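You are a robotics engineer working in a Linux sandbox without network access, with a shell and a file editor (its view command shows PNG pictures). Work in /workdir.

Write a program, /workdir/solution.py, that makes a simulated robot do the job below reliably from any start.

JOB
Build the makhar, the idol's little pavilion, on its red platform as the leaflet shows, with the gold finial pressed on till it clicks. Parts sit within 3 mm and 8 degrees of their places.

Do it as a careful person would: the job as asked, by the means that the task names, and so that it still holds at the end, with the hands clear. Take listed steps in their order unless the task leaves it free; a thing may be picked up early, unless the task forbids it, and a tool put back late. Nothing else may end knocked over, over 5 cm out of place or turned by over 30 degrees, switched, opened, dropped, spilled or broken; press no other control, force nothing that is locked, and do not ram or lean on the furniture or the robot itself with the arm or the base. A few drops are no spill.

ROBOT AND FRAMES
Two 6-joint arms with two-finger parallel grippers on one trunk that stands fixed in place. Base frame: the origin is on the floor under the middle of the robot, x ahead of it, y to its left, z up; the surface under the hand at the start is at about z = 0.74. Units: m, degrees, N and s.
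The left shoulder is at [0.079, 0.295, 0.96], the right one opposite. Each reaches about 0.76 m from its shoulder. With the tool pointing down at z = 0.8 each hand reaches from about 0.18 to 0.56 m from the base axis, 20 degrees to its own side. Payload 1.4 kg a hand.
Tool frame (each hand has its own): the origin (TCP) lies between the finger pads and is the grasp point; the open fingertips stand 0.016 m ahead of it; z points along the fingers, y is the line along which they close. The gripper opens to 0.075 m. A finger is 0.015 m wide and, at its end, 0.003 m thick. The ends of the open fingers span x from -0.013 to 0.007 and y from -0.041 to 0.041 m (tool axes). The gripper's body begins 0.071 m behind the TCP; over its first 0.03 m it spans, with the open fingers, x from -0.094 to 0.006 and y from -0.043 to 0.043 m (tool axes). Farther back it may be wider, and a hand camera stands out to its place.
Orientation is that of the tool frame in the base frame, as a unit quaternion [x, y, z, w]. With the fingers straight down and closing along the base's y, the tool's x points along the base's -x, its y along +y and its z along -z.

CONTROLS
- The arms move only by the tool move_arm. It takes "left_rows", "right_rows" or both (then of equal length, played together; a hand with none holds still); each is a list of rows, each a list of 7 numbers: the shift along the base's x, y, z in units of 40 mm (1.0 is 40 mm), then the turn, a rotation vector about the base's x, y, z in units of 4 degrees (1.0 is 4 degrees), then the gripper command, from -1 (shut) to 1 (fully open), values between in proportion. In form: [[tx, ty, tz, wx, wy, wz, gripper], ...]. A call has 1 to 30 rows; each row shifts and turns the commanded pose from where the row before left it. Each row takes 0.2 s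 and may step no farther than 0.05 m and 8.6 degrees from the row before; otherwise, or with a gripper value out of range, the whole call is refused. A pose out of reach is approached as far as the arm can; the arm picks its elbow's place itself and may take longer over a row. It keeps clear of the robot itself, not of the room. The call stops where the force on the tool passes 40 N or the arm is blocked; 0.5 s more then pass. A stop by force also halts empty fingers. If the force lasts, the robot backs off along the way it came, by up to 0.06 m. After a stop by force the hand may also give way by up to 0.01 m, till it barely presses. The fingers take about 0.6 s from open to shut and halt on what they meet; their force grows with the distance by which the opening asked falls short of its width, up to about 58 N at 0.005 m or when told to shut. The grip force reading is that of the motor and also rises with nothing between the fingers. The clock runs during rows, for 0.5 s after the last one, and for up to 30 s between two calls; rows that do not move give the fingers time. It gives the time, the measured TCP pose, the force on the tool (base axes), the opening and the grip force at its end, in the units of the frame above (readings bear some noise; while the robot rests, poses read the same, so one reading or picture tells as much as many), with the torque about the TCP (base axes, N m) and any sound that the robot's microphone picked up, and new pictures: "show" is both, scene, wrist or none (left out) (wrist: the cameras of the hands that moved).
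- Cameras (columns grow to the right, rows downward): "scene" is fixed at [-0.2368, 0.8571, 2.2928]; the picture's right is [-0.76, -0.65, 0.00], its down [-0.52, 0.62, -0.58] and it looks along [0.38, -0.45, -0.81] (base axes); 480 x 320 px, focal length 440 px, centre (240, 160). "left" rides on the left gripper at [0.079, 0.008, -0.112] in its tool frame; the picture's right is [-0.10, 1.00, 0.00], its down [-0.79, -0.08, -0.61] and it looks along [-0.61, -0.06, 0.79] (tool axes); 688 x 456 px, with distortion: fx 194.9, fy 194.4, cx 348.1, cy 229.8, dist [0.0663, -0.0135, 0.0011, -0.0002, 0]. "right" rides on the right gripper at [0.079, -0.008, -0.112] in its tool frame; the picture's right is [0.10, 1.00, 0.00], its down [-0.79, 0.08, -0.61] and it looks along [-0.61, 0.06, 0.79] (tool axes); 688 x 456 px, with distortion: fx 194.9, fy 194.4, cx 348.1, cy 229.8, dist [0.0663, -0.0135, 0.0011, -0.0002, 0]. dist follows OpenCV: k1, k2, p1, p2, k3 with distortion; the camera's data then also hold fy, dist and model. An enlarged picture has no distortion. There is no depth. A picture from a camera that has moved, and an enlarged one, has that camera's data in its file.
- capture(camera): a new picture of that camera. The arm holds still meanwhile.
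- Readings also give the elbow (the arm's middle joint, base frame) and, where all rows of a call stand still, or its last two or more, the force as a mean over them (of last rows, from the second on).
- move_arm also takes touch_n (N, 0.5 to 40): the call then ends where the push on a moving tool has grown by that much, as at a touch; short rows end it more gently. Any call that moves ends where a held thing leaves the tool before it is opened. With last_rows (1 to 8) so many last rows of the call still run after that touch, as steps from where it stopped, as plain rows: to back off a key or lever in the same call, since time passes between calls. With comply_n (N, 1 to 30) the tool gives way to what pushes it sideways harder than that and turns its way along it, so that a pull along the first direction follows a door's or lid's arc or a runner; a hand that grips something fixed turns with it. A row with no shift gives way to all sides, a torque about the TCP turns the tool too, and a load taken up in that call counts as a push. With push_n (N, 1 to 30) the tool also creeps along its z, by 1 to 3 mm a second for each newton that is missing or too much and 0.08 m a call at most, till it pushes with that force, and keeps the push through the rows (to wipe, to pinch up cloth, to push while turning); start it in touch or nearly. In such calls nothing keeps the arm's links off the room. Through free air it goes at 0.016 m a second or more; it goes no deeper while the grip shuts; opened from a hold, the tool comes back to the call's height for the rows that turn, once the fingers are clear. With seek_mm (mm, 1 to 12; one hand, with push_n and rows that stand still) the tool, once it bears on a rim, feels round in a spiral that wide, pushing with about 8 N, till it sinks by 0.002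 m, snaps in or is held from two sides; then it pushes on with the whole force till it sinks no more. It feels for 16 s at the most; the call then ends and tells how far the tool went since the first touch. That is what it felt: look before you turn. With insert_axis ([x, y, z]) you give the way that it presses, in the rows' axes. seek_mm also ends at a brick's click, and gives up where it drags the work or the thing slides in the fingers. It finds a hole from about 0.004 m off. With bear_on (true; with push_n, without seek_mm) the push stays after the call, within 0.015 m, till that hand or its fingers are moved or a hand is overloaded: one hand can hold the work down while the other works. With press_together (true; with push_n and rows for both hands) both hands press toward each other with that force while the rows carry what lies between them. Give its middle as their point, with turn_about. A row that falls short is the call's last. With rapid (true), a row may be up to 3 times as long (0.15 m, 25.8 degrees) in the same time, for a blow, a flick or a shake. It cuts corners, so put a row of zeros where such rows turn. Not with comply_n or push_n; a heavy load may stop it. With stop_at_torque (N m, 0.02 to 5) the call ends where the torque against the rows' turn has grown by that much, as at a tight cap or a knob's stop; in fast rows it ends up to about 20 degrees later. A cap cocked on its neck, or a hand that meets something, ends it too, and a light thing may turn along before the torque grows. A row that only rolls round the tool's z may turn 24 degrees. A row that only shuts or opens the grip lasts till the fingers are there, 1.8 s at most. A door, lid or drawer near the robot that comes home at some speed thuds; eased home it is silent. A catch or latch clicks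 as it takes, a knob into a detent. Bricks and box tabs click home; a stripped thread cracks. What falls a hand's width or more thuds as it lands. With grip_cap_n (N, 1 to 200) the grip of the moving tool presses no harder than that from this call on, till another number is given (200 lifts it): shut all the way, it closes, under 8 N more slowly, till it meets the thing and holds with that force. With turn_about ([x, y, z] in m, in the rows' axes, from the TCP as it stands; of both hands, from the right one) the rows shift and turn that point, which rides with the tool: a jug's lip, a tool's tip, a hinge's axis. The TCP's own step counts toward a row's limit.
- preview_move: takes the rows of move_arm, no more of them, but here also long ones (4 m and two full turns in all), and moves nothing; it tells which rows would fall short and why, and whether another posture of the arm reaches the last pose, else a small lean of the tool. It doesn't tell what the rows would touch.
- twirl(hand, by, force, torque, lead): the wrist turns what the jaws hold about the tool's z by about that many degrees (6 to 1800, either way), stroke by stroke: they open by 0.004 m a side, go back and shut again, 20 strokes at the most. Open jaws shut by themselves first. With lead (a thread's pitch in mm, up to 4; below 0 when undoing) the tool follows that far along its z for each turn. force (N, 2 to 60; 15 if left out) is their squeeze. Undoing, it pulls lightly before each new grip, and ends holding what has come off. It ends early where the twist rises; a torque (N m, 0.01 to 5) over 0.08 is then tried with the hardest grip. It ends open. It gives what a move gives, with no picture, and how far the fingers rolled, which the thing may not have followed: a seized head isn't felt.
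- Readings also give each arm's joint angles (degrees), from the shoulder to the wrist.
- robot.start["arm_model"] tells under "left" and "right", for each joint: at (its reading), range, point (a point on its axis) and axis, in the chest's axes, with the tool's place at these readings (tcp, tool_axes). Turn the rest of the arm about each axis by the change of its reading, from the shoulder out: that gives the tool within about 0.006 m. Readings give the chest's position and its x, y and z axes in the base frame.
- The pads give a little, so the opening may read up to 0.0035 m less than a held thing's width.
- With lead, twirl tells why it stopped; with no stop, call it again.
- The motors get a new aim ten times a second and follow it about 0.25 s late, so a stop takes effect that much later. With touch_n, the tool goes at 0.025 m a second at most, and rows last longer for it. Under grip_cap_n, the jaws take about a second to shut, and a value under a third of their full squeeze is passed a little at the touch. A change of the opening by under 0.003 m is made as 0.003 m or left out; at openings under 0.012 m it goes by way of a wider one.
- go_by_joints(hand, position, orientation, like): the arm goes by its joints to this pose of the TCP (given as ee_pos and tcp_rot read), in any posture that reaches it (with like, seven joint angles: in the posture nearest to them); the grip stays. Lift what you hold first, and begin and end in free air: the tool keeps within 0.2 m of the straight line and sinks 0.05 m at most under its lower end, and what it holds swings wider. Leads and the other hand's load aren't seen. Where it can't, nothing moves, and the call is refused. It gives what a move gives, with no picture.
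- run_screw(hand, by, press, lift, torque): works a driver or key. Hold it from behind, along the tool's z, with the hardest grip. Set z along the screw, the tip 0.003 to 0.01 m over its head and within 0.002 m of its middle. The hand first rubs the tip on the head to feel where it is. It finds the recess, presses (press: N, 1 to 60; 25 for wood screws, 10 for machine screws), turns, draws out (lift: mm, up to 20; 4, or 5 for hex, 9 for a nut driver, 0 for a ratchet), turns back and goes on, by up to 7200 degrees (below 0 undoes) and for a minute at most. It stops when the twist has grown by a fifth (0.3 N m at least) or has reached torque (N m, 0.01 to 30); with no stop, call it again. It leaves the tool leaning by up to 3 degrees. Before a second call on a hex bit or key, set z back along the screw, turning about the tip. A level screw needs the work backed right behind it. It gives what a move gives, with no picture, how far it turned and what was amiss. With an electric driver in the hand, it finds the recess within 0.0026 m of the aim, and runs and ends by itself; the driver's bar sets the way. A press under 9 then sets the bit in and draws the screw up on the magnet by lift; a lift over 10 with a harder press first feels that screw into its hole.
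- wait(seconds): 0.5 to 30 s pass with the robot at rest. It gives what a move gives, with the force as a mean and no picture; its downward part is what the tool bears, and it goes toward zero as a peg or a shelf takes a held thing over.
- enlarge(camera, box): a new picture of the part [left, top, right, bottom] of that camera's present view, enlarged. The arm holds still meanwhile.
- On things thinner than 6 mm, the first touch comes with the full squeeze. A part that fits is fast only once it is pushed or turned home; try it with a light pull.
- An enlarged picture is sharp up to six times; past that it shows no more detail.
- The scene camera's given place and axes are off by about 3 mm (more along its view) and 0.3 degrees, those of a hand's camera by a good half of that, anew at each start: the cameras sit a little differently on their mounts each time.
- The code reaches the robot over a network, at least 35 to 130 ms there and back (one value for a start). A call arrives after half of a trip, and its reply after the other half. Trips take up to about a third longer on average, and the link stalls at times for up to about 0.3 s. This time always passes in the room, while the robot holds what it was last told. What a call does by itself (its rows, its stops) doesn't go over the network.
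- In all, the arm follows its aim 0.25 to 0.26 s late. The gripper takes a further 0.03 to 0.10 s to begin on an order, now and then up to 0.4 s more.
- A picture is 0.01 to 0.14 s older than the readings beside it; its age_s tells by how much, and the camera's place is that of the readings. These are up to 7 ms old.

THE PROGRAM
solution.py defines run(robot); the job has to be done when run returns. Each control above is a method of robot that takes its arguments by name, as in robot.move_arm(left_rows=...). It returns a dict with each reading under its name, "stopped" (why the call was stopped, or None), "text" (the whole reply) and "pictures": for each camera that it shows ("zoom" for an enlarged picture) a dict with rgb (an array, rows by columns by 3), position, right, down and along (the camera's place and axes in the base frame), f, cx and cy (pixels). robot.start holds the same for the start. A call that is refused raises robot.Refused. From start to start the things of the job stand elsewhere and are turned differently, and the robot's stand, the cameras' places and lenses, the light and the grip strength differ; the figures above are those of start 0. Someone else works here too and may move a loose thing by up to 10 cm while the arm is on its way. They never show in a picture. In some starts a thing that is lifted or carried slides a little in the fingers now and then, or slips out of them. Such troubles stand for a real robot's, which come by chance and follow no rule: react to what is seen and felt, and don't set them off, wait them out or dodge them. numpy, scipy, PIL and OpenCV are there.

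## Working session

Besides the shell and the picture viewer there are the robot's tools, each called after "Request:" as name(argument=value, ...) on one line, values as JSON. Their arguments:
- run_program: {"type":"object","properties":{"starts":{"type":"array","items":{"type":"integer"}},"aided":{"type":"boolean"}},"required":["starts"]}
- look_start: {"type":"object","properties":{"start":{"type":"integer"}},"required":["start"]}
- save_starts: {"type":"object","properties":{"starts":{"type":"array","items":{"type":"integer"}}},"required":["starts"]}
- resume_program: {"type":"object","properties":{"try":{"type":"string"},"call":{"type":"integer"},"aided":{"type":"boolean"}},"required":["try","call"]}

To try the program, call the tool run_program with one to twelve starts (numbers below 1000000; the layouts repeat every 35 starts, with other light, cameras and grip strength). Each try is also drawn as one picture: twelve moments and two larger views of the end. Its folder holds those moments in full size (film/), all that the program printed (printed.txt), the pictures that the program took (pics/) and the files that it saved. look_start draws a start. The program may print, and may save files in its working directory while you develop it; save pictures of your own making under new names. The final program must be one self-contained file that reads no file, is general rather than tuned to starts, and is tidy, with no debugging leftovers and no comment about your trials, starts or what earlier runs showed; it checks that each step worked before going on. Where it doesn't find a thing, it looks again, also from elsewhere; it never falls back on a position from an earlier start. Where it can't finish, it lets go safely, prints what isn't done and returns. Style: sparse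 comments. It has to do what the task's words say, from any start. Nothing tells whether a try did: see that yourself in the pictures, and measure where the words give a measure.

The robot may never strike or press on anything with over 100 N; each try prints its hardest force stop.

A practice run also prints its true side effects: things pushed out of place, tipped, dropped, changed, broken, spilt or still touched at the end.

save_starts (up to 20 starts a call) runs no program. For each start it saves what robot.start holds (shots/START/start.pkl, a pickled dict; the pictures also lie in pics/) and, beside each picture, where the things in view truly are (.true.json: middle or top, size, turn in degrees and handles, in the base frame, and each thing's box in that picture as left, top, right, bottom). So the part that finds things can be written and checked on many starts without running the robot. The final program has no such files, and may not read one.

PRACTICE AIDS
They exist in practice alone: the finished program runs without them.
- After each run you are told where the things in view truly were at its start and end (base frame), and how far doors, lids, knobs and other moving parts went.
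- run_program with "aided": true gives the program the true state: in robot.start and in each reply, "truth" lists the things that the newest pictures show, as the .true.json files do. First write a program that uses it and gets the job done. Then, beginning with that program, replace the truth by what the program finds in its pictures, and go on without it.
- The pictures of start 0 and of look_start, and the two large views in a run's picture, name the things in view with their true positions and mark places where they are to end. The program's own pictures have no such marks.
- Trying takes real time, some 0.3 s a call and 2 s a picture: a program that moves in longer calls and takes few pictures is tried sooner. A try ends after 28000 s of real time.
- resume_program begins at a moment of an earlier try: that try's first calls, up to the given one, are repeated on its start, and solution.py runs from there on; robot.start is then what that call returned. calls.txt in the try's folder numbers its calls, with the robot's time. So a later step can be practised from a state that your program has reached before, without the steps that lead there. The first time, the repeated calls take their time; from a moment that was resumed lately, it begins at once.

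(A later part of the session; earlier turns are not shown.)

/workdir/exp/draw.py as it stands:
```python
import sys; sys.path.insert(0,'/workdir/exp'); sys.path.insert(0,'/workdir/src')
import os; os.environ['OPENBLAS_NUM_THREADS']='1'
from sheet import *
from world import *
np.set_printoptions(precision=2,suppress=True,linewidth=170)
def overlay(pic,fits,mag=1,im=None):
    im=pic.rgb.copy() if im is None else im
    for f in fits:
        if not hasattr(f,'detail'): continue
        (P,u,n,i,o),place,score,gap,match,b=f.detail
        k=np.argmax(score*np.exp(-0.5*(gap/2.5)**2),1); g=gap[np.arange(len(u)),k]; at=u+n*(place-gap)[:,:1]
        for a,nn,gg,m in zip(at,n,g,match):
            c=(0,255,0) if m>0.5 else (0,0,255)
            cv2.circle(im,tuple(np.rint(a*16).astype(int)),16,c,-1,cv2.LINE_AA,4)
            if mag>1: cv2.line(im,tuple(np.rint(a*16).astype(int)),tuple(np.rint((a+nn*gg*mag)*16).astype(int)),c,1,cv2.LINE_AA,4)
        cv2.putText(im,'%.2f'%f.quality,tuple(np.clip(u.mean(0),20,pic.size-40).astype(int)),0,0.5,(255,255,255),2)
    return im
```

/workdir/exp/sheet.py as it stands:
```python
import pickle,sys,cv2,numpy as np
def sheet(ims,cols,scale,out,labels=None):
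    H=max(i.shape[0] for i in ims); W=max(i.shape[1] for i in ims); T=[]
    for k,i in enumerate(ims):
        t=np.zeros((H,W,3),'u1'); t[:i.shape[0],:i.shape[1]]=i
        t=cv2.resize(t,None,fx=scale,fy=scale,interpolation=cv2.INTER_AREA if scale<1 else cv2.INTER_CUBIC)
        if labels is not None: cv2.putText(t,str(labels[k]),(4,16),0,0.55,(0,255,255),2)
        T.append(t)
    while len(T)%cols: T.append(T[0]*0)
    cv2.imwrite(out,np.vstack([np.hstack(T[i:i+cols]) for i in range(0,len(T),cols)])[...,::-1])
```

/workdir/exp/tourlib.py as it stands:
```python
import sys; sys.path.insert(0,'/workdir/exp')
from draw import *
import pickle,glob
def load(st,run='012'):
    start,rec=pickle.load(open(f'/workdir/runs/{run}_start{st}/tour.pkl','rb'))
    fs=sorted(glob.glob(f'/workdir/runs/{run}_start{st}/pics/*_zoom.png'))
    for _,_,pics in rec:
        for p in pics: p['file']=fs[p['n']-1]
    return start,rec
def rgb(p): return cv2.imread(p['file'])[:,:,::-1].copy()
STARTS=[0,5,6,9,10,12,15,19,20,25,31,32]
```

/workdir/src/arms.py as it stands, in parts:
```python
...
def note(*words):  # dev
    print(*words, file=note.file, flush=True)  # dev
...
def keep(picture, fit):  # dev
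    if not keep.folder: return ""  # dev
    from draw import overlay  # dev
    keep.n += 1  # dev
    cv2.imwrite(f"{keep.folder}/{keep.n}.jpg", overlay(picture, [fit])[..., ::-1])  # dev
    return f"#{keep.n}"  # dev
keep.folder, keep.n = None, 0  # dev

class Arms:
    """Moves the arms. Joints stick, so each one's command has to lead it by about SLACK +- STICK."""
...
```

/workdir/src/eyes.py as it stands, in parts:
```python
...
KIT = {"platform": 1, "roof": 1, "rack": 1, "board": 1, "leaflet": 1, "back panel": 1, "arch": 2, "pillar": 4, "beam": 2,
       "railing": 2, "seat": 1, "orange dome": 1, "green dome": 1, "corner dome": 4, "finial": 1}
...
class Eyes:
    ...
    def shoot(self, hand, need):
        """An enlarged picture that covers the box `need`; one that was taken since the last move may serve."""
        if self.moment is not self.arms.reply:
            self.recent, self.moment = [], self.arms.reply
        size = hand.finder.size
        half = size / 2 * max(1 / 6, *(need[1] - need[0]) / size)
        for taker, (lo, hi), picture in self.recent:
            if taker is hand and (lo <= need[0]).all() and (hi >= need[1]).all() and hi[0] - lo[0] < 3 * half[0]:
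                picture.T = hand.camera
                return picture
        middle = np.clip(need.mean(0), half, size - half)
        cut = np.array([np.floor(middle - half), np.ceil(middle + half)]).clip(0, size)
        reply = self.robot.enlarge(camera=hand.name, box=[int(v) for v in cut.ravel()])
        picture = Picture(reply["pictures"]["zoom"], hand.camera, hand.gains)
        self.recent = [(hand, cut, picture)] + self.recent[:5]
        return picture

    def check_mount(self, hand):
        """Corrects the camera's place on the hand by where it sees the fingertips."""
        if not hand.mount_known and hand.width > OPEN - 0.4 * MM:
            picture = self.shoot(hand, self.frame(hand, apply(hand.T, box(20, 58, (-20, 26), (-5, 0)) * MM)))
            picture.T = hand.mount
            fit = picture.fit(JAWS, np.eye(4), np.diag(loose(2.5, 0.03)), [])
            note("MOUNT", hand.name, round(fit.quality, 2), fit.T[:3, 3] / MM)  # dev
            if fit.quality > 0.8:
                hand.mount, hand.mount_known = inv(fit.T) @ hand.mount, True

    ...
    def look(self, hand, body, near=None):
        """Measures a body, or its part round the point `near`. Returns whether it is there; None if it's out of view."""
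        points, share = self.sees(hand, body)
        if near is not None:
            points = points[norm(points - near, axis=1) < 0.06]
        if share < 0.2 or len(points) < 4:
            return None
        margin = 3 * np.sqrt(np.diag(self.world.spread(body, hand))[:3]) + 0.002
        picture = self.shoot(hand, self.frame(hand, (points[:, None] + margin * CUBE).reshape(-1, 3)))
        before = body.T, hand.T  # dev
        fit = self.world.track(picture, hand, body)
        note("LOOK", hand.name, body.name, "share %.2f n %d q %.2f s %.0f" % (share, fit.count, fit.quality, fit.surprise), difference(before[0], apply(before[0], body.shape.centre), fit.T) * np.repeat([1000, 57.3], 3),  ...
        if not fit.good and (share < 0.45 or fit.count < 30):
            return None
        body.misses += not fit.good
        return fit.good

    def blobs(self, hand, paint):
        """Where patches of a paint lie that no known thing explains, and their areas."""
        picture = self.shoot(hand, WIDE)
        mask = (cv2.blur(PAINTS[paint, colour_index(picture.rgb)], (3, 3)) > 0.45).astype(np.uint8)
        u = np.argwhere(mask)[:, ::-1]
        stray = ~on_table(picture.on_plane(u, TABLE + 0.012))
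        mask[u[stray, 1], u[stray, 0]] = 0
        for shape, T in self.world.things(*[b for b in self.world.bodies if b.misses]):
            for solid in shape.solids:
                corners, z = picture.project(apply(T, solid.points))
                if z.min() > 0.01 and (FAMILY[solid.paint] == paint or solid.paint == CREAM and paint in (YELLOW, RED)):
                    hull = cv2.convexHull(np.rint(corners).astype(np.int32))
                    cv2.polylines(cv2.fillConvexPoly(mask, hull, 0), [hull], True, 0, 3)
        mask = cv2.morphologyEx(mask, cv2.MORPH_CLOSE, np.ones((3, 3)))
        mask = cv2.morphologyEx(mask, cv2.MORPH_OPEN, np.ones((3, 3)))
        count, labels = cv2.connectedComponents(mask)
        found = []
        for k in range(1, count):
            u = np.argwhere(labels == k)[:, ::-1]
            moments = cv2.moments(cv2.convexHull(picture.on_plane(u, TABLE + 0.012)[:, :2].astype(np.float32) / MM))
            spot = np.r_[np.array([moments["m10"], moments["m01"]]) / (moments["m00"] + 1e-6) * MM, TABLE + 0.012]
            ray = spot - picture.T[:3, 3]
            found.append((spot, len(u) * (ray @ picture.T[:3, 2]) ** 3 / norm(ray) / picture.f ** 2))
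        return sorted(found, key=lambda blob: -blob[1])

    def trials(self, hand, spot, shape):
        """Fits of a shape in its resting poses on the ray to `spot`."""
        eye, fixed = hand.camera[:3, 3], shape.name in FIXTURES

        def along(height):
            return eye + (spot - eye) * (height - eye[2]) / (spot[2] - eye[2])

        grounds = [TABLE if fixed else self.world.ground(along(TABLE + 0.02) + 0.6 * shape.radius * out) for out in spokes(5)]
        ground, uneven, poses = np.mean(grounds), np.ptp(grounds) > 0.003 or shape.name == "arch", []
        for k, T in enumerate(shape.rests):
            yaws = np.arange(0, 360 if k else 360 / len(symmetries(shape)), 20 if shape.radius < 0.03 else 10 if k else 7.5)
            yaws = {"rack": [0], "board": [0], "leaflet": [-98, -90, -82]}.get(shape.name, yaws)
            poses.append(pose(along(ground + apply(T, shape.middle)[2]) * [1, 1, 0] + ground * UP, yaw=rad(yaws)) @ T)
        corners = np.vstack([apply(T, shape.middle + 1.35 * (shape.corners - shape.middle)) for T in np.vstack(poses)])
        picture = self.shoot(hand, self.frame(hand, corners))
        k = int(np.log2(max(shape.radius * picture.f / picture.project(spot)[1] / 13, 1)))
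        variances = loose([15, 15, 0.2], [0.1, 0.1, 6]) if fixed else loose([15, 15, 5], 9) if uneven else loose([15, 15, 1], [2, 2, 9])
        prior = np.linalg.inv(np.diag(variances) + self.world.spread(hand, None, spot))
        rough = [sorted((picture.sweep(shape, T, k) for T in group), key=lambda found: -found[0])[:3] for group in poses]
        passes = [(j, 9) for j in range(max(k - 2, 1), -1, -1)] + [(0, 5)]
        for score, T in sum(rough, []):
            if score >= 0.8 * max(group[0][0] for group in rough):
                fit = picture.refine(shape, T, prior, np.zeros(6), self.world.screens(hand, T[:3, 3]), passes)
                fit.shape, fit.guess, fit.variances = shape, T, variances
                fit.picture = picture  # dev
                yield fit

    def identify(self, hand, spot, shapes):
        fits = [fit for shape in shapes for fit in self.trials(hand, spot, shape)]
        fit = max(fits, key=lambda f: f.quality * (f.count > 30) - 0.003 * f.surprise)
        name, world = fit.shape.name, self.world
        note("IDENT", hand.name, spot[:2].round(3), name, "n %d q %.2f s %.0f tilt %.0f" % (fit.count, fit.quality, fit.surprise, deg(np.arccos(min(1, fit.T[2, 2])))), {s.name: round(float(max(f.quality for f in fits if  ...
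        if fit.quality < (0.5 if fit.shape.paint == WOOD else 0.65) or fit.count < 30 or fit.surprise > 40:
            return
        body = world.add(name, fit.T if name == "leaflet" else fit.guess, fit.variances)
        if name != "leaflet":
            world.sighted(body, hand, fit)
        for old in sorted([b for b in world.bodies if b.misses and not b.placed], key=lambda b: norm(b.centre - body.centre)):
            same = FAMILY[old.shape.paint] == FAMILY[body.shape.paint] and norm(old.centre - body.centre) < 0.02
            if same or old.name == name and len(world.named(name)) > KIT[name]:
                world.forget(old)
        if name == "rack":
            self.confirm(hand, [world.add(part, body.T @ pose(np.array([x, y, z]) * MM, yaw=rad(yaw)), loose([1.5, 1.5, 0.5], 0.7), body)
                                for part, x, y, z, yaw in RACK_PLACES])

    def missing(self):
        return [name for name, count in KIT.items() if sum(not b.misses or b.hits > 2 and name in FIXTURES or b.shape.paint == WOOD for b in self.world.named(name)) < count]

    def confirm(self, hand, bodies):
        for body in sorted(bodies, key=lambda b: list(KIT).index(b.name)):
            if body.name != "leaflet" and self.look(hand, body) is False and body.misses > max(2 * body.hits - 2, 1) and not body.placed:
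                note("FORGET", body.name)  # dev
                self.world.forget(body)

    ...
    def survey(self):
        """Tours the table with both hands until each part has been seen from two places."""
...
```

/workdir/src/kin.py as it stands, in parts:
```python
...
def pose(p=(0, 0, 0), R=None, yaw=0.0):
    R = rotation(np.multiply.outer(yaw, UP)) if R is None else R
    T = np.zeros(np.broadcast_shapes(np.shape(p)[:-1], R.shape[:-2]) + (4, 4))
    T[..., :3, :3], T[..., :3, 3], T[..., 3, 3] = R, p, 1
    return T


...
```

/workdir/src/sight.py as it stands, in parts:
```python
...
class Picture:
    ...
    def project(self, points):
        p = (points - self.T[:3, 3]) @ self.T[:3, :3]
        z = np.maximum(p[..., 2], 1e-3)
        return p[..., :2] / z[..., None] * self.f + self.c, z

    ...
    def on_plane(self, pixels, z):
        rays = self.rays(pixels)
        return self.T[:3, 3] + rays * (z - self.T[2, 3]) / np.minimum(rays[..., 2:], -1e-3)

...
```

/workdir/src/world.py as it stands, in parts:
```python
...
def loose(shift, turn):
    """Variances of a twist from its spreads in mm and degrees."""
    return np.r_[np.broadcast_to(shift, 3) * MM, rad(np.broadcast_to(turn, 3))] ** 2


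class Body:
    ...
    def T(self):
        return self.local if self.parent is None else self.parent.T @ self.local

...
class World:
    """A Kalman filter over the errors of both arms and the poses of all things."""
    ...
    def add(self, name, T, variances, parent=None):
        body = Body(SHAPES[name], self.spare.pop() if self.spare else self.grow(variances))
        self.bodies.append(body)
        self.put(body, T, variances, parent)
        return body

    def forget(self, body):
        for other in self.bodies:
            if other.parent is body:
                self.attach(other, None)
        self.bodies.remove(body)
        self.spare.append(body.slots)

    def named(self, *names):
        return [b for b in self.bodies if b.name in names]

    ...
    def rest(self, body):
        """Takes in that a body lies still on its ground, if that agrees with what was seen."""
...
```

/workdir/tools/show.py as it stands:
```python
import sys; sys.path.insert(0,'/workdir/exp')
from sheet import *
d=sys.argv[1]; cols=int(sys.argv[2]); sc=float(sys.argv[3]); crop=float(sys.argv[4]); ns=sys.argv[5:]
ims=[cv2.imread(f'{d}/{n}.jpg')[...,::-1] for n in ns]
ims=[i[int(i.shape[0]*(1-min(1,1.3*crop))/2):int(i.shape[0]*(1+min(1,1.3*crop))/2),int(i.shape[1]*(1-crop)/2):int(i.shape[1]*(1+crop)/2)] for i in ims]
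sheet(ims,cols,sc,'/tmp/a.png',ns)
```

View /tmp/a.png

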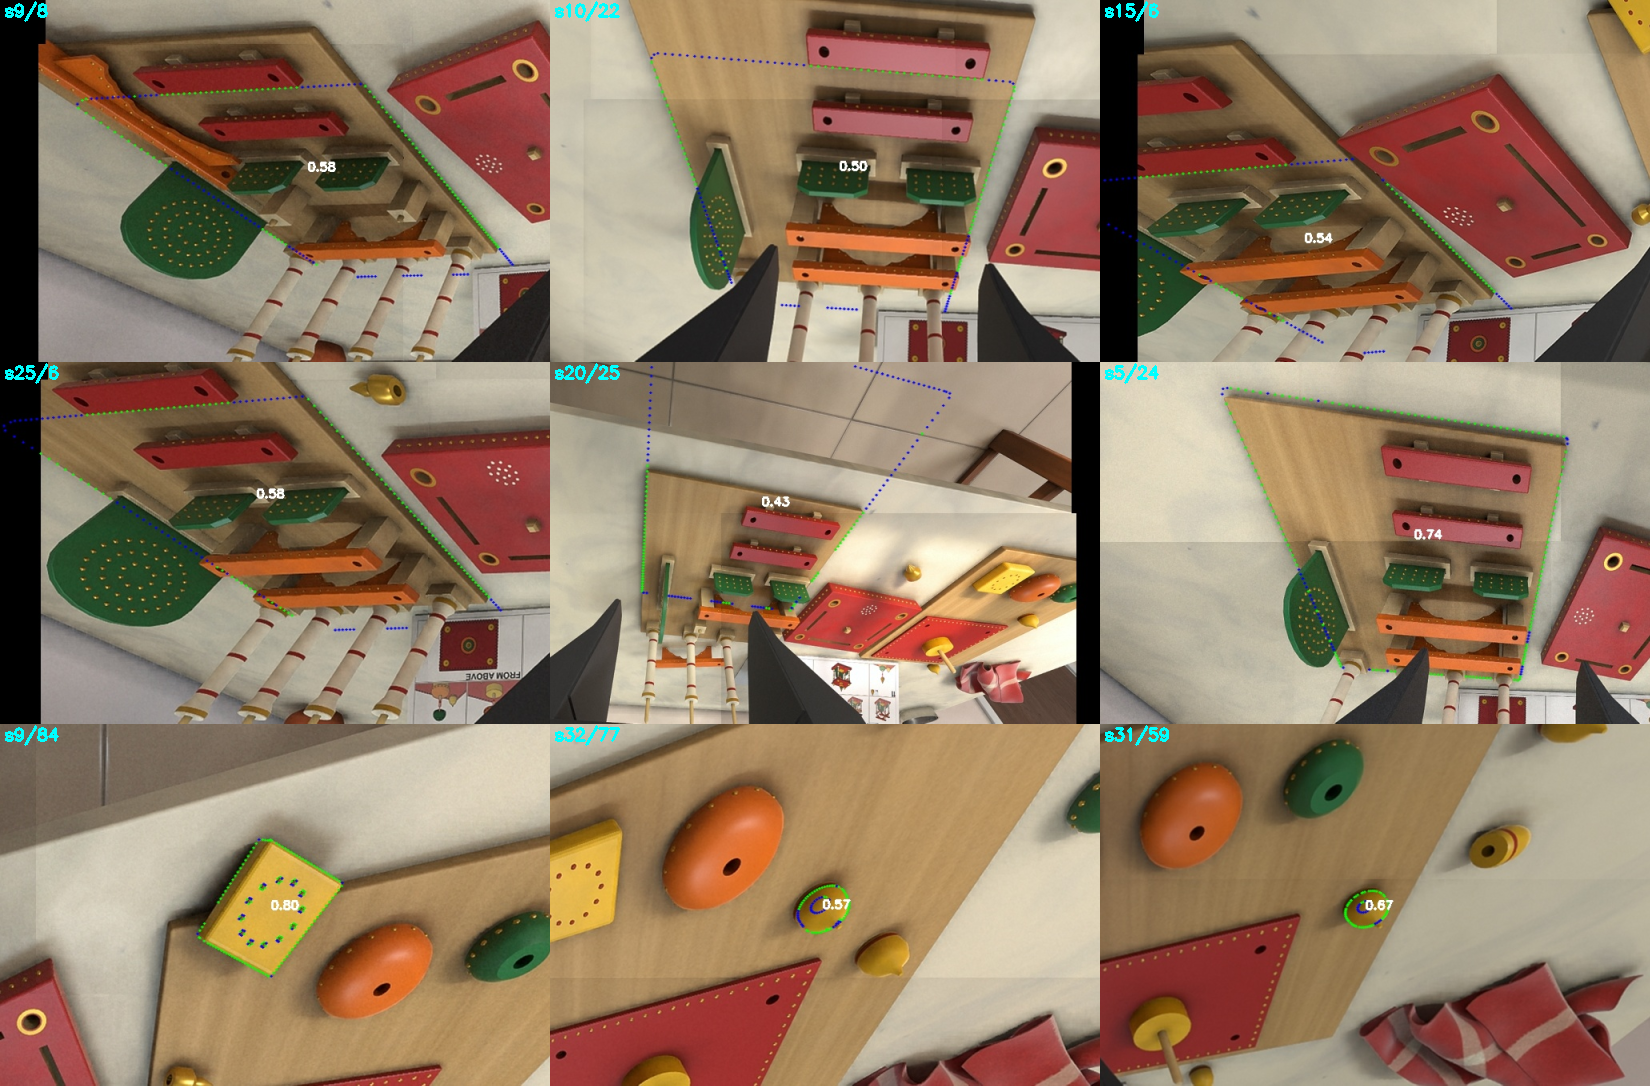

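```bash
cd /workdir; python3 - <<'E'
s=open('src/eyes.py').read()
s=s.replace('''            moments = cv2.moments(cv2.convexHull(picture.on_plane(u, TABLE + 0.012)[:, :2].astype(np.float32) / MM))
            spot = np.r_[np.array([moments["m10"], moments["m01"]]) / (moments["m00"] + 1e-6) * MM, TABLE + 0.012]
''','''            spots = picture.on_plane(u, TABLE + 0.012)
            spot = np.average(spots, 0, picture.project(spots)[1] ** 3)
''')
s=s.replace("key=lambda f: f.quality * (f.count > 30) - 0.003 * f.surprise)","key=lambda f: (f.quality - 0.45 - 0.003 * f.surprise + 0.05 * (f.T[2, 2] > 0.8)) * f.count)")
s=s.replace("fit.quality < (0.5 if fit.shape.paint == WOOD else 0.65) or","fit.quality < 0.63 or")
s=s.replace('''            self.confirm(hand, [world.add(part, body.T @ pose(np.array([x, y, z]) * MM, yaw=rad(yaw)), loose([1.5, 1.5, 0.5], 0.7), body)
                                for part, x, y, z, yaw in RACK_PLACES])
''','''            parts = [world.add(part, body.T @ pose(np.array([x, y, z]) * MM, yaw=rad(yaw)), loose([1.5, 1.5, 0.5], 0.7), body)
                     for part, x, y, z, yaw in RACK_PLACES]
            self.confirm(hand, parts)
            if sum(b.hits - 2 * b.misses for b in parts) < 2:
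                for wrong in parts + [body]:
                    world.forget(wrong)
''')
s=s.replace("if fit.quality > 0.8:\n                hand.mount","if fit.quality > 0.75:\n                hand.mount")
open('src/eyes.py','w').write(s)
s=open('src/arms.py').read()
s=s.replace('''    return f"#{keep.n}"  # dev
''','''    keep.log.append((keep.n, picture.number, picture.T, picture.f, picture.c, fit.T, fit.quality, fit.shape.name))  # dev
    return f"#{keep.n}"  # dev
''').replace("keep.folder, keep.n = None, 0  # dev","keep.folder, keep.n, keep.log, keep.shots = None, 0, [], 0  # dev")
open('src/arms.py','w').write(s)
s=open('src/eyes.py').read()
s=s.replace('''        self.recent = [(hand, cut''','''        picture.number = keep.shots, hand.gains; keep.shots += 1  # dev
        self.recent = [(hand, cut''')
s=s.replace('''        note("LOOK"''','''        fit.shape = body.shape  # dev
        note("LOOK"''')
open('src/eyes.py','w').write(s)
E
cat > solution.py <<'E'
import sys,os,pickle,time
os.environ['OPENBLAS_NUM_THREADS']='1'
sys.path[:0]=['/workdir/src','/workdir/exp']
from eyes import *
import draw
def run(robot):
    note.file=open('out.txt','w'); os.mkdir('k'); keep.folder='k'
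    W=World(); A=Arms(robot,W); E=Eyes(A); t=time.time()
    E.survey()
    for b in W.bodies:
        if b.parent is None and b.name not in FIXTURES: W.rest(b)
    note('END %d s'%(time.time()-t),keep.shots,'missing',E.missing(),'extra',[n for n in KIT if len(W.named(n))>KIT[n]],'weak',[(b.name,b.hits,b.misses) for b in W.bodies if b.hits<2 or b.misses])
    note('END',' '.join('%s(%d,%d,%d t%d)'%(b.name[:3],*(b.centre*1000-[0,0,740]),deg(np.arccos(np.clip(b.T[2,2],-1,1)))) for b in W.named('corner dome','finial','seat','green dome','orange dome','arch')))
    pickle.dump(([(b.name,b.T,b.parent is not None) for b in W.bodies],[h.error for h in W.hands.values()]),open('lay.pkl','wb')); pickle.dump(keep.log,open('keep.pkl','wb'))
E
python3 exp/survey_off.py 0 5 6 9 10 12 > /tmp/o1 2>&1 & python3 exp/survey_off.py 15 19 20 25 31 32 > /tmp/o2 2>&1; wait; cat /tmp/o1 /tmp/o2 | sed "s/('leaflet', 0, 0)//" | cut -c1-220
```

```text
0 views 11 calls 121 cpu 9 missing ['corner dome'] extra ['finial'] weak [, ('finial', 1, 0)] err med 0.5 []
     ora(361,327,23 t0) gre(455,551,10 t1) sea(320,243,20 t179) cor(342,469,28 t1) fin(360,155,10 t89) fin(511,516,7 t106) cor(466,476,29 t4) fin(690,302,8 t112)
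5 views 11 calls 113 cpu 7 missing ['corner dome'] extra ['finial'] weak [, ('corner dome', 1, 0)] err med 0.3 [('corner dome', 69)]
     ora(306,170,24 t0) gre(407,401,11 t0) sea(271,81,20 t179) fin(351,90,22 t90) cor(438,377,10 t108) fin(565,297,20 t112) fin(305,356,20 t23) cor(324,294,27 t0)
6 views 11 calls 109 cpu 8 missing ['corner dome'] extra ['finial'] weak [] err med 0.4 [('corner dome', 274), ('corner dome', 277)]
     ora(361,226,23 t0) gre(361,301,23 t0) sea(351,141,20 t179) fin(407,76,10 t90) cor(266,404,10 t107) fin(543,453,8 t113) fin(535,351,31 t7) fin(686,329,18 t5)
9 views 11 calls 118 cpu 9 missing ['corner dome'] extra ['finial'] weak [, ('corner dome', 1, 1), ('corner dome', 2, 1), ('corner dome', 1, 0)] err med 0.5 [('corner dome', 3), ('corner dome', 81)]
     ora(415,325,23 t0) gre(415,400,23 t1) fin(484,224,22 t90) fin(401,479,20 t112) sea(356,246,20 t160) cor(648,161,15 t1) cor(376,548,16 t1) cor(581,450,27 t1)
10 views 11 calls 111 cpu 8 missing ['corner dome'] extra ['finial'] weak [, ('corner dome', 1, 0), ('finial', 1, 0)] err med 0.2 [('corner dome', 259), ('corner dome', 324)]
     ora(361,217,23 t0) gre(348,428,10 t1) sea(297,125,17 t157) fin(501,59,8 t112) fin(474,448,19 t7) fin(533,412,19 t8) cor(689,204,10 t109) fin(353,274,22 t90)
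12 views 9 calls 104 cpu 9 missing [] extra [] weak [] err med 0.4 []
     ora(413,279,23 t0) gre(411,354,23 t0) sea(404,194,20 t179) cor(325,379,9 t106) cor(484,347,27 t0) cor(722,419,11 t89) fin(483,240,23 t88) cor(458,475,16 t1)
15 views 11 calls 133 cpu 11 missing ['corner dome'] extra ['finial'] weak [, ('finial', 2, 3), ('finial', 1, 0), ('finial', 1, 1), ('corner dome', 2, 1)] err med 1.2 [('seat', 3), ('roof', 5), ('corner dome', 5), ('corn
     cor(331,456,10 t2) fin(678,338,10 t89) ora(371,266,23 t0) gre(434,500,10 t0) cor(421,397,27 t0) fin(511,122,11 t85) fin(373,466,13 t85) sea(308,195,15 t162) fin(510,129,16 t82) fin(694,351,10 t107) cor(375,484,15 t0
19 views 11 calls 104 cpu 6 missing ['corner dome'] extra ['finial'] weak [] err med 0.4 []
     ora(363,177,23 t0) gre(394,409,10 t1) sea(353,92,21 t179) fin(407,300,30 t7) fin(439,63,22 t90) cor(423,387,11 t88) cor(276,376,12 t84) fin(696,232,12 t89)
20 views 11 calls 146 cpu 16 missing ['corner dome'] extra ['finial'] weak [, ('corner dome', 1, 4), ('corner dome', 1, 1)] err med 0.5 []
     ora(420,377,19 t1) gre(420,454,17 t1) fin(426,134,10 t89) cor(500,489,16 t0) fin(489,469,31 t6) fin(707,491,19 t20) sea(409,290,20 t0) cor(390,514,27 t1) cor(383,582,15 t5)
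25 views 11 calls 107 cpu 8 missing ['corner dome'] extra ['finial'] weak [, ('seat', 1, 0)] err med 0.3 [('seat', 16)]
     ora(362,280,23 t0) gre(502,489,10 t0) cor(370,433,26 t3) fin(355,-45,11 t89) cor(425,489,11 t88) fin(501,427,32 t8) fin(670,256,9 t107) sea(279,413,8 t172)
31 views 11 calls 105 cpu 7 missing ['corner dome'] extra ['finial'] weak [] err med 0.4 []
     ora(363,227,23 t0) gre(363,302,23 t0) sea(352,142,20 t179) fin(438,109,22 t89) cor(449,445,9 t109) fin(669,265,11 t89) cor(467,361,27 t0) cor(373,435,16 t3)
32 views 11 calls 106 cpu 8 missing ['corner dome'] extra ['finial'] weak [] err med 0.3 [('corner dome', 76)]
     ora(358,286,24 t0) gre(403,509,10 t0) sea(348,201,21 t179) cor(412,358,27 t4) fin(370,26,10 t89) fin(680,365,10 t90) cor(308,368,27 t0) fin(463,416,31 t4)
```

```bash
cd /workdir; python3 - <<'E'
s=open('src/eyes.py').read()
s=s.replace('''        for score, T in sum(rough, []):
            if score >= 0.8 * max(group[0][0] for group in rough):
''','''        for rank, (score, T) in [found for group in rough for found in enumerate(group)]:
            if score >= (0.85 if rank else 0.5) * max(group[0][0] for group in rough):
''')
open('src/eyes.py','w').write(s)
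E
```

```text
(no output)
```

Request:
run_program(starts=[6,15,20,25])

```text
start 6: the program ran to its end; ended at 30 s after 90 calls; force stops 0; side effects: none; picture: runs/014_start6/film.png
truly, at the start (base frame, m): red platform middle [0.46, -0.045, 0.759], turned -95.0 degrees; yellow seat middle [0.353, 0.14, 0.761], turned -90.0 degrees; green back panel middle [0.483, -0.435, 0.812], turned 0.0 degrees; green railing middle [0.438, -0.225, 0.779], turned -90.0 degrees; green railing middle [0.438, -0.325, 0.779], turned -90.0 degrees; cream pillar middle [0.61, -0.445, 0.859], turned -90.0 degrees; cream pillar middle [0.61, -0.365, 0.859], turned -90.0 degrees; cream pillar middle [0.61, -0.285, 0.859], turned -90.0 degrees; cream pillar middle [0.61, -0.205, 0.859], turned -90.0 degrees; red beam middle [0.334, -0.275, 0.766], turned -90.0 degrees; orange arch middle [0.493, -0.28, 0.783], turned -90.0 degrees; red beam middle [0.388, -0.275, 0.766], turned -90.0 degrees; orange arch middle [0.549, -0.28, 0.783], turned -90.0 degrees; red roof middle [0.543, 0.215, 0.794], turned -90.0 degrees; yellow corner dome middle [0.539, 0.445, 0.756], turned -44.0 degrees; yellow corner dome middle [0.539, 0.35, 0.768], turned -16.0 degrees
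truly, at the end (base frame, m): red platform middle [0.46, -0.045, 0.759], turned -95.0 degrees; yellow seat middle [0.353, 0.14, 0.761], turned -90.0 degrees; green back panel middle [0.483, -0.435, 0.812], turned 0.0 degrees; green railing middle [0.438, -0.225, 0.779], turned -90.0 degrees; green railing middle [0.438, -0.325, 0.779], turned -90.0 degrees; cream pillar middle [0.61, -0.445, 0.859], turned -90.0 degrees; cream pillar middle [0.61, -0.365, 0.859], turned -90.0 degrees; cream pillar middle [0.61, -0.285, 0.859], turned -90.0 degrees; cream pillar middle [0.61, -0.205, 0.859], turned -90.0 degrees; red beam middle [0.334, -0.275, 0.766], turned -90.0 degrees; orange arch middle [0.493, -0.28, 0.783], turned -90.0 degrees; red beam middle [0.388, -0.275, 0.766], turned -90.0 degrees; orange arch middle [0.549, -0.28, 0.783], turned -90.0 degrees; red roof middle [0.543, 0.215, 0.794], turned -90.0 degrees; yellow corner dome middle [0.539, 0.445, 0.756], turned -44.0 degrees; yellow corner dome middle [0.539, 0.35, 0.768], turned -16.0 degrees

start 15: the program ran to its end; ended at 51 s after 105 calls; force stops 0; side effects: none; picture: runs/014_start15/film.png
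truly, at the start (base frame, m): red platform middle [0.464, -0.003, 0.759], turned 13.0 degrees; yellow seat middle [0.3, 0.199, 0.759], turned -68.0 degrees; green back panel middle [0.483, -0.385, 0.812], turned 0.0 degrees; green railing middle [0.438, -0.175, 0.779], turned -90.0 degrees; green railing middle [0.438, -0.275, 0.779], turned -90.0 degrees; cream pillar middle [0.61, -0.395, 0.859], turned -90.0 degrees; cream pillar middle [0.61, -0.315, 0.859], turned -90.0 degrees; cream pillar middle [0.61, -0.235, 0.859], turned -90.0 degrees; cream pillar middle [0.61, -0.155, 0.859], turned -90.0 degrees; red beam middle [0.334, -0.225, 0.766], turned -90.0 degrees; orange arch middle [0.493, -0.23, 0.783], turned -90.0 degrees; red beam middle [0.388, -0.225, 0.766], turned -90.0 degrees; orange arch middle [0.549, -0.23, 0.783], turned -90.0 degrees; red roof middle [0.543, 0.265, 0.794], turned -90.0 degrees; yellow corner dome middle [0.366, 0.487, 0.756], turned -91.0 degrees; yellow corner dome middle [0.321, 0.457, 0.756], turned 85.0 degrees
truly, at the end (base frame, m): red platform middle [0.464, -0.003, 0.759], turned 13.0 degrees; yellow seat middle [0.3, 0.199, 0.759], turned -68.0 degrees; green back panel middle [0.483, -0.385, 0.812], turned 0.0 degrees; green railing middle [0.438, -0.175, 0.779], turned -90.0 degrees; green railing middle [0.438, -0.275, 0.779], turned -90.0 degrees; cream pillar middle [0.61, -0.395, 0.859], turned -90.0 degrees; cream pillar middle [0.61, -0.315, 0.859], turned -90.0 degrees; cream pillar middle [0.61, -0.235, 0.859], turned -90.0 degrees; cream pillar middle [0.61, -0.155, 0.859], turned -90.0 degrees; red beam middle [0.334, -0.225, 0.766], turned -90.0 degrees; orange arch middle [0.493, -0.23, 0.783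], turned -90.0 degrees; red beam middle [0.388, -0.225, 0.766], turned -90.0 degrees; orange arch middle [0.549, -0.23, 0.783], turned -90.0 degrees; red roof middle [0.543, 0.265, 0.794], turned -90.0 degrees; yellow corner dome middle [0.366, 0.487, 0.756], turned -91.0 degrees; yellow corner dome middle [0.321, 0.457, 0.756], turned 85.0 degrees

start 20: the program ran to its end; ended at 54 s after 124 calls; force stops 0; side effects: none; picture: runs/014_start20/film.png
truly, at the start (base frame, m): red platform middle [0.558, 0.109, 0.759], turned -95.0 degrees; yellow seat middle [0.403, 0.29, 0.761], turned -90.0 degrees; green back panel middle [0.512, -0.283, 0.812], turned -1.0 degrees; green railing middle [0.469, -0.072, 0.779], turned -91.0 degrees; green railing middle [0.468, -0.172, 0.779], turned -91.0 degrees; cream pillar middle [0.639, -0.294, 0.859], turned -91.0 degrees; cream pillar middle [0.64, -0.214, 0.859], turned -91.0 degrees; cream pillar middle [0.64, -0.134, 0.859], turned -91.0 degrees; cream pillar middle [0.641, -0.054, 0.859], turned -91.0 degrees; red beam middle [0.364, -0.121, 0.766], turned -91.0 degrees; orange arch middle [0.523, -0.128, 0.783], turned -91.0 degrees; red beam middle [0.418, -0.122, 0.766], turned -91.0 degrees; orange arch middle [0.727, -0.208, 0.766], turned -78.0 degrees; red roof middle [0.593, 0.365, 0.794], turned -90.0 degrees; yellow corner dome middle [0.38, 0.583, 0.756], turned -61.0 degrees; yellow corner dome middle [0.386, 0.514, 0.768], turned 129.0 degrees
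truly, at the end (base frame, m): red platform middle [0.558, 0.109, 0.759], turned -95.0 degrees; yellow seat middle [0.403, 0.29, 0.761], turned -90.0 degrees; green back panel middle [0.512, -0.283, 0.812], turned -1.0 degrees; green railing middle [0.469, -0.072, 0.779], turned -91.0 degrees; green railing middle [0.468, -0.172, 0.779], turned -91.0 degrees; cream pillar middle [0.639, -0.294, 0.859], turned -91.0 degrees; cream pillar middle [0.64, -0.214, 0.859], turned -91.0 degrees; cream pillar middle [0.64, -0.134, 0.859], turned -91.0 degrees; red beam middle [0.364, -0.121, 0.766], turned -91.0 degrees; orange arch middle [0.523, -0.128, 0.783], turned -91.0 degrees; red beam middle [0.418, -0.122, 0.766], turned -91.0 degrees; red roof middle [0.593, 0.365, 0.794], turned -90.0 degrees; yellow corner dome middle [0.38, 0.583, 0.756], turned -61.0 degrees; yellow corner dome middle [0.386, 0.514, 0.768], turned 129.0 degrees; yellow corner dome middle [0.485, 0.47, 0.768], turned -121.0 degrees; yellow corner dome middle [0.705, 0.49, 0.756], turned 8.0 degrees

start 25: the program ran to its end; ended at 39 s after 103 calls; force stops 0; side effects: none; picture: runs/014_start25/film.png
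truly, at the start (base frame, m): red platform middle [0.483, 0.025, 0.759], turned -91.0 degrees; yellow seat middle [0.286, 0.396, 0.756], turned -69.0 degrees; green back panel middle [0.483, -0.385, 0.812], turned 0.0 degrees; green railing middle [0.438, -0.175, 0.779], turned -90.0 degrees; green railing middle [0.438, -0.275, 0.779], turned -90.0 degrees; cream pillar middle [0.61, -0.395, 0.859], turned -90.0 degrees; cream pillar middle [0.61, -0.315, 0.859], turned -90.0 degrees; cream pillar middle [0.61, -0.235, 0.859], turned -90.0 degrees; cream pillar middle [0.61, -0.155, 0.859], turned -90.0 degrees; red beam middle [0.334, -0.225, 0.766], turned -90.0 degrees; orange arch middle [0.493, -0.23, 0.783], turned -90.0 degrees; red beam middle [0.388, -0.225, 0.766], turned -90.0 degrees; orange arch middle [0.549, -0.23, 0.783], turned -90.0 degrees; red roof middle [0.543, 0.265, 0.794], turned -90.0 degrees; yellow corner dome middle [0.372, 0.427, 0.768], turned -117.0 degrees; yellow corner dome middle [0.428, 0.483, 0.752], turned 1.0 degrees
truly, at the end (base frame, m): red platform middle [0.483, 0.025, 0.759], turned -91.0 degrees; yellow seat middle [0.286, 0.396, 0.756], turned -69.0 degrees; green back panel middle [0.483, -0.385, 0.812], turned 0.0 degrees; green railing middle [0.438, -0.175, 0.779], turned -90.0 degrees; green railing middle [0.438, -0.275, 0.779], turned -90.0 degrees; cream pillar middle [0.61, -0.395, 0.859], turned -90.0 degrees; cream pillar middle [0.61, -0.315, 0.859], turned -90.0 degrees; cream pillar middle [0.61, -0.235, 0.859], turned -90.0 degrees; cream pillar middle [0.61, -0.155, 0.859], turned -90.0 degrees; red beam middle [0.334, -0.225, 0.766], turned -90.0 degrees; orange arch middle [0.493, -0.23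, 0.783], turned -90.0 degrees; red beam middle [0.388, -0.225, 0.766], turned -90.0 degrees; orange arch middle [0.549, -0.23, 0.783], turned -90.0 degrees; red roof middle [0.543, 0.265, 0.794], turned -90.0 degrees; yellow corner dome middle [0.372, 0.427, 0.768], turned -117.0 degrees; yellow corner dome middle [0.428, 0.483, 0.752], turned 1.0 degrees
```

```bash
cd /workdir; grep -h END runs/014*/out.txt | cut -c1-330
```

```text
END 81 s 92 missing ['pillar'] extra [] weak [('leaflet', 0, 0), ('pillar', 2, 2)]
END ora(367,273,23 t0) gre(428,507,11 t1) sea(304,196,18 t17) cor(417,406,26 t1) cor(682,353,15 t0) cor(325,455,15 t1) fin(509,129,12 t84) arc(497,-232,43 t0) arc(553,-232,43 t0) cor(370,485,15 t2)
END 88 s 111 missing ['rack', 'back panel', 'arch', 'pillar', 'beam', 'railing'] extra [] weak [('leaflet', 0, 0), ('board', 1, 1)]
END cor(392,516,18 t1) fin(430,136,8 t90) cor(491,473,20 t4) ora(421,378,17 t1) gre(420,453,15 t1) sea(411,293,17 t0) cor(705,495,15 t1) cor(381,580,15 t2)
END 63 s 93 missing [] extra [] weak [('leaflet', 0, 0)]
END arc(551,-224,43 t0) ora(365,279,23 t0) gre(506,486,11 t0) cor(506,426,27 t0) cor(374,431,27 t0) fin(356,-46,11 t89) cor(430,486,11 t88) cor(665,254,15 t0) arc(495,-224,43 t0) sea(288,400,15 t167)
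END 53 s 83 missing [] extra [] weak [('leaflet', 0, 0)]
END ora(363,225,23 t0) gre(363,300,23 t0) sea(353,140,20 t0) fin(409,75,10 t89) cor(269,403,10 t107) arc(493,-280,43 t0) arc(549,-280,43 t0) cor(539,351,27 t1) cor(689,327,15 t1) cor(539,446,15 t3)
```

```bash
cd /workdir; grep -hE "rack n|rack sh|board|FORGET" runs/014_start20/out.txt | grep -v TOUR| cut -c1-130|head -20; grep -h " seat [ns]" runs/014_start25/out.txt | cut -c1-130; grep -h "pillar sh" runs/014_start15/out.txt | cut -c1-130
```

```text
IDENT right [0.55 0.04] board n 168 q 0.34 s 1 tilt 0 {'board': 0.34} #26
IDENT right [ 0.27 -0.15] rack n 142 q 0.40 s 4 tilt 0 {'rack': 0.4} #27
IDENT left [ 0.28 -0.11] rack n 178 q 0.33 s 2 tilt 0 {'rack': 0.33} #50
IDENT left [ 0.6  -0.67] rack n 151 q 0.34 s 2 tilt 0 {'rack': 0.34} #51
IDENT left [ 0.47 -0.62] rack n 133 q 0.61 s 8 tilt 0 {'rack': 0.61} #76
IDENT left [0.59 0.54] board n 181 q 0.04 s 0 tilt 0 {'board': 0.04} #89
IDENT right [ 0.66 -0.14] rack n 164 q 0.33 s 2 tilt 0 {'rack': 0.33} #92
IDENT left [0.53 0.44] board n 159 q 0.91 s 10 tilt 0 {'board': 0.91} #100
IDENT right [ 0.6  -0.21] rack n 129 q 0.40 s 4 tilt 1 {'rack': 0.4} #104
LOOK left board share 0.78 n 163 q 0.93 s 100 [-0.07 -1.   -3.16 -0.55 -0.25  0.08] MISS #107
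IDENT right [ 0.26 -0.36] rack n 106 q 0.34 s 0 tilt 0 {'rack': 0.34} #113
IDENT right [ 0.46 -0.15] rack n 95 q 0.23 s 0 tilt 0 {'rack': 0.23} #114
END 88 s 111 missing ['rack', 'back panel', 'arch', 'pillar', 'beam', 'railing'] extra [] weak [('leaflet', 0, 0), ('board', 1, 1)
IDENT left [0.29 0.4 ] seat n 177 q 0.82 s 3 tilt 16 {'seat': 0.82} #20
LOOK right seat share 1.00 n 194 q 0.69 s 81 [-1.42 -0.63  2.51 -1.04  2.03 -0.06] MISS #74
IDENT right [0.3  0.41] seat n 150 q 0.76 s 3 tilt 13 {'seat': 0.76} #76
LOOK right seat share 1.00 n 182 q 0.50 s 2 [-0.76 -2.67  1.81 -0.02 -0.08 -0.04] MISS #84
IDENT right [0.29 0.41] seat n 68 q 0.97 s 2 tilt 168 {'seat': 0.97} #85
LOOK left seat share 0.43 n 65 q 0.89 s 3 [ 0.11 -9.43  4.52 -0.64 -0.52 -0.28]  #91
LOOK right pillar share 0.81 n 228 q 0.77 s 6 [ 3.46 -0.73  0.32  0.01 -0.02  0.  ]  #28
LOOK right pillar share 0.84 n 221 q 0.75 s 4 [ 2.66 -0.61  0.53  0.09 -0.12  0.  ]  #29
LOOK right pillar share 0.86 n 300 q 0.80 s 4 [ 2.73 -0.36  0.26  0.09 -0.11  0.  ]  #30
LOOK left pillar share 0.36 n 122 q 0.80 s 4 [ 1.48  0.01 -0.77  0.03  0.22  0.  ]  #42
LOOK left pillar share 0.90 n 300 q 0.84 s 7 [ 3.77  0.49  0.38 -0.3  -0.04 -0.  ]  #43
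LOOK right pillar share 0.26 n 51 q 0.73 s 8 [ 1.71  0.48 -0.86 -0.09  0.34 -0.  ]  #60
LOOK right pillar share 0.84 n 300 q 0.80 s 0 [ 0.03  0.07  0.08 -0.03 -0.    0.  ]  #61
LOOK right pillar share 0.95 n 300 q 0.73 s 1 [ 0.44 -0.64 -0.25  0.04 -0.01  0.  ]  #62
LOOK left pillar share 0.93 n 285 q 0.78 s 3 [ 1.17  0.43 -0.66 -0.07  0.16 -0.  ]  #73
LOOK left pillar share 0.93 n 300 q 0.82 s 4 [-0.66 -0.18  0.3  -0.04 -0.12  0.  ]  #74
LOOK right pillar share 0.95 n 291 q 0.63 s 56 [-0.49 -0.1  -1.82  0.25 -0.1   0.  ] MISS #78
LOOK right pillar share 0.95 n 271 q 0.63 s 44 [ 0.3   2.61 -0.39 -0.03 -0.04  0.  ] MISS #85
LOOK right pillar share 0.93 n 300 q 0.69 s 9 [ 1.06  1.47 -1.56  0.19  0.12 -0.  ]  #86
```

```bash
cd /workdir; grep -h "platform [sn]\|roof [sn]" runs/014_start20/out.txt | cut -c1-110|head; python3 tools/show.py runs 3 .8 1 014_start20/k/{1,26,27,100} 014_start25/k/{74,84,85} 014_start15/k/{78,85}; python3 -c "
import pickle;print({tuple(l[1][1].round(2)) for l in pickle.load(open('/workdir/runs/014_start20/keep.pkl','rb'))})"
```

```text
IDENT left [0.57 0.1 ] platform n 300 q 0.79 s 1 tilt 1 {'platform': 0.79, 'roof': 0.59} #1
IDENT left [0.59 0.35] roof n 270 q 0.94 s 54 tilt 0 {'roof': 0.94} #2
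IDENT left [0.76 0.72] roof n 198 q 0.27 s 11 tilt 139 {'roof': 0.27} #3
LOOK right platform share 1.00 n 300 q 0.82 s 4 [  4.97 -25.45 -26.27  -1.26   3.11  -3.78]  #17
IDENT right [0.6  0.36] roof n 300 q 0.86 s 16 tilt 0 {'roof': 0.86} #23
LOOK left platform share 0.86 n 300 q 0.89 s 5 [-1.34 -5.21 -5.16 -0.61  0.47 -0.07]  #40
LOOK left roof share 1.00 n 300 q 0.43 s 49 [-0.01 -5.29  0.23 -0.95 -0.68 -0.86] MISS #41
IDENT left [0.6  0.36] roof n 300 q 0.93 s 1 tilt 1 {'roof': 0.93} #48
LOOK right platform share 0.79 n 300 q 0.81 s 5 [ 4.08  3.59  9.1   0.66 -0.99  0.07]  #60
LOOK right roof share 0.82 n 300 q 0.92 s 20 [-4.42 -1.63  4.22  0.06  0.35  0.06]  #61
{(np.float64(1.0), np.float64(1.02), np.float64(1.06)), (np.float64(1.0), np.float64(1.0), np.float64(1.02))}
```

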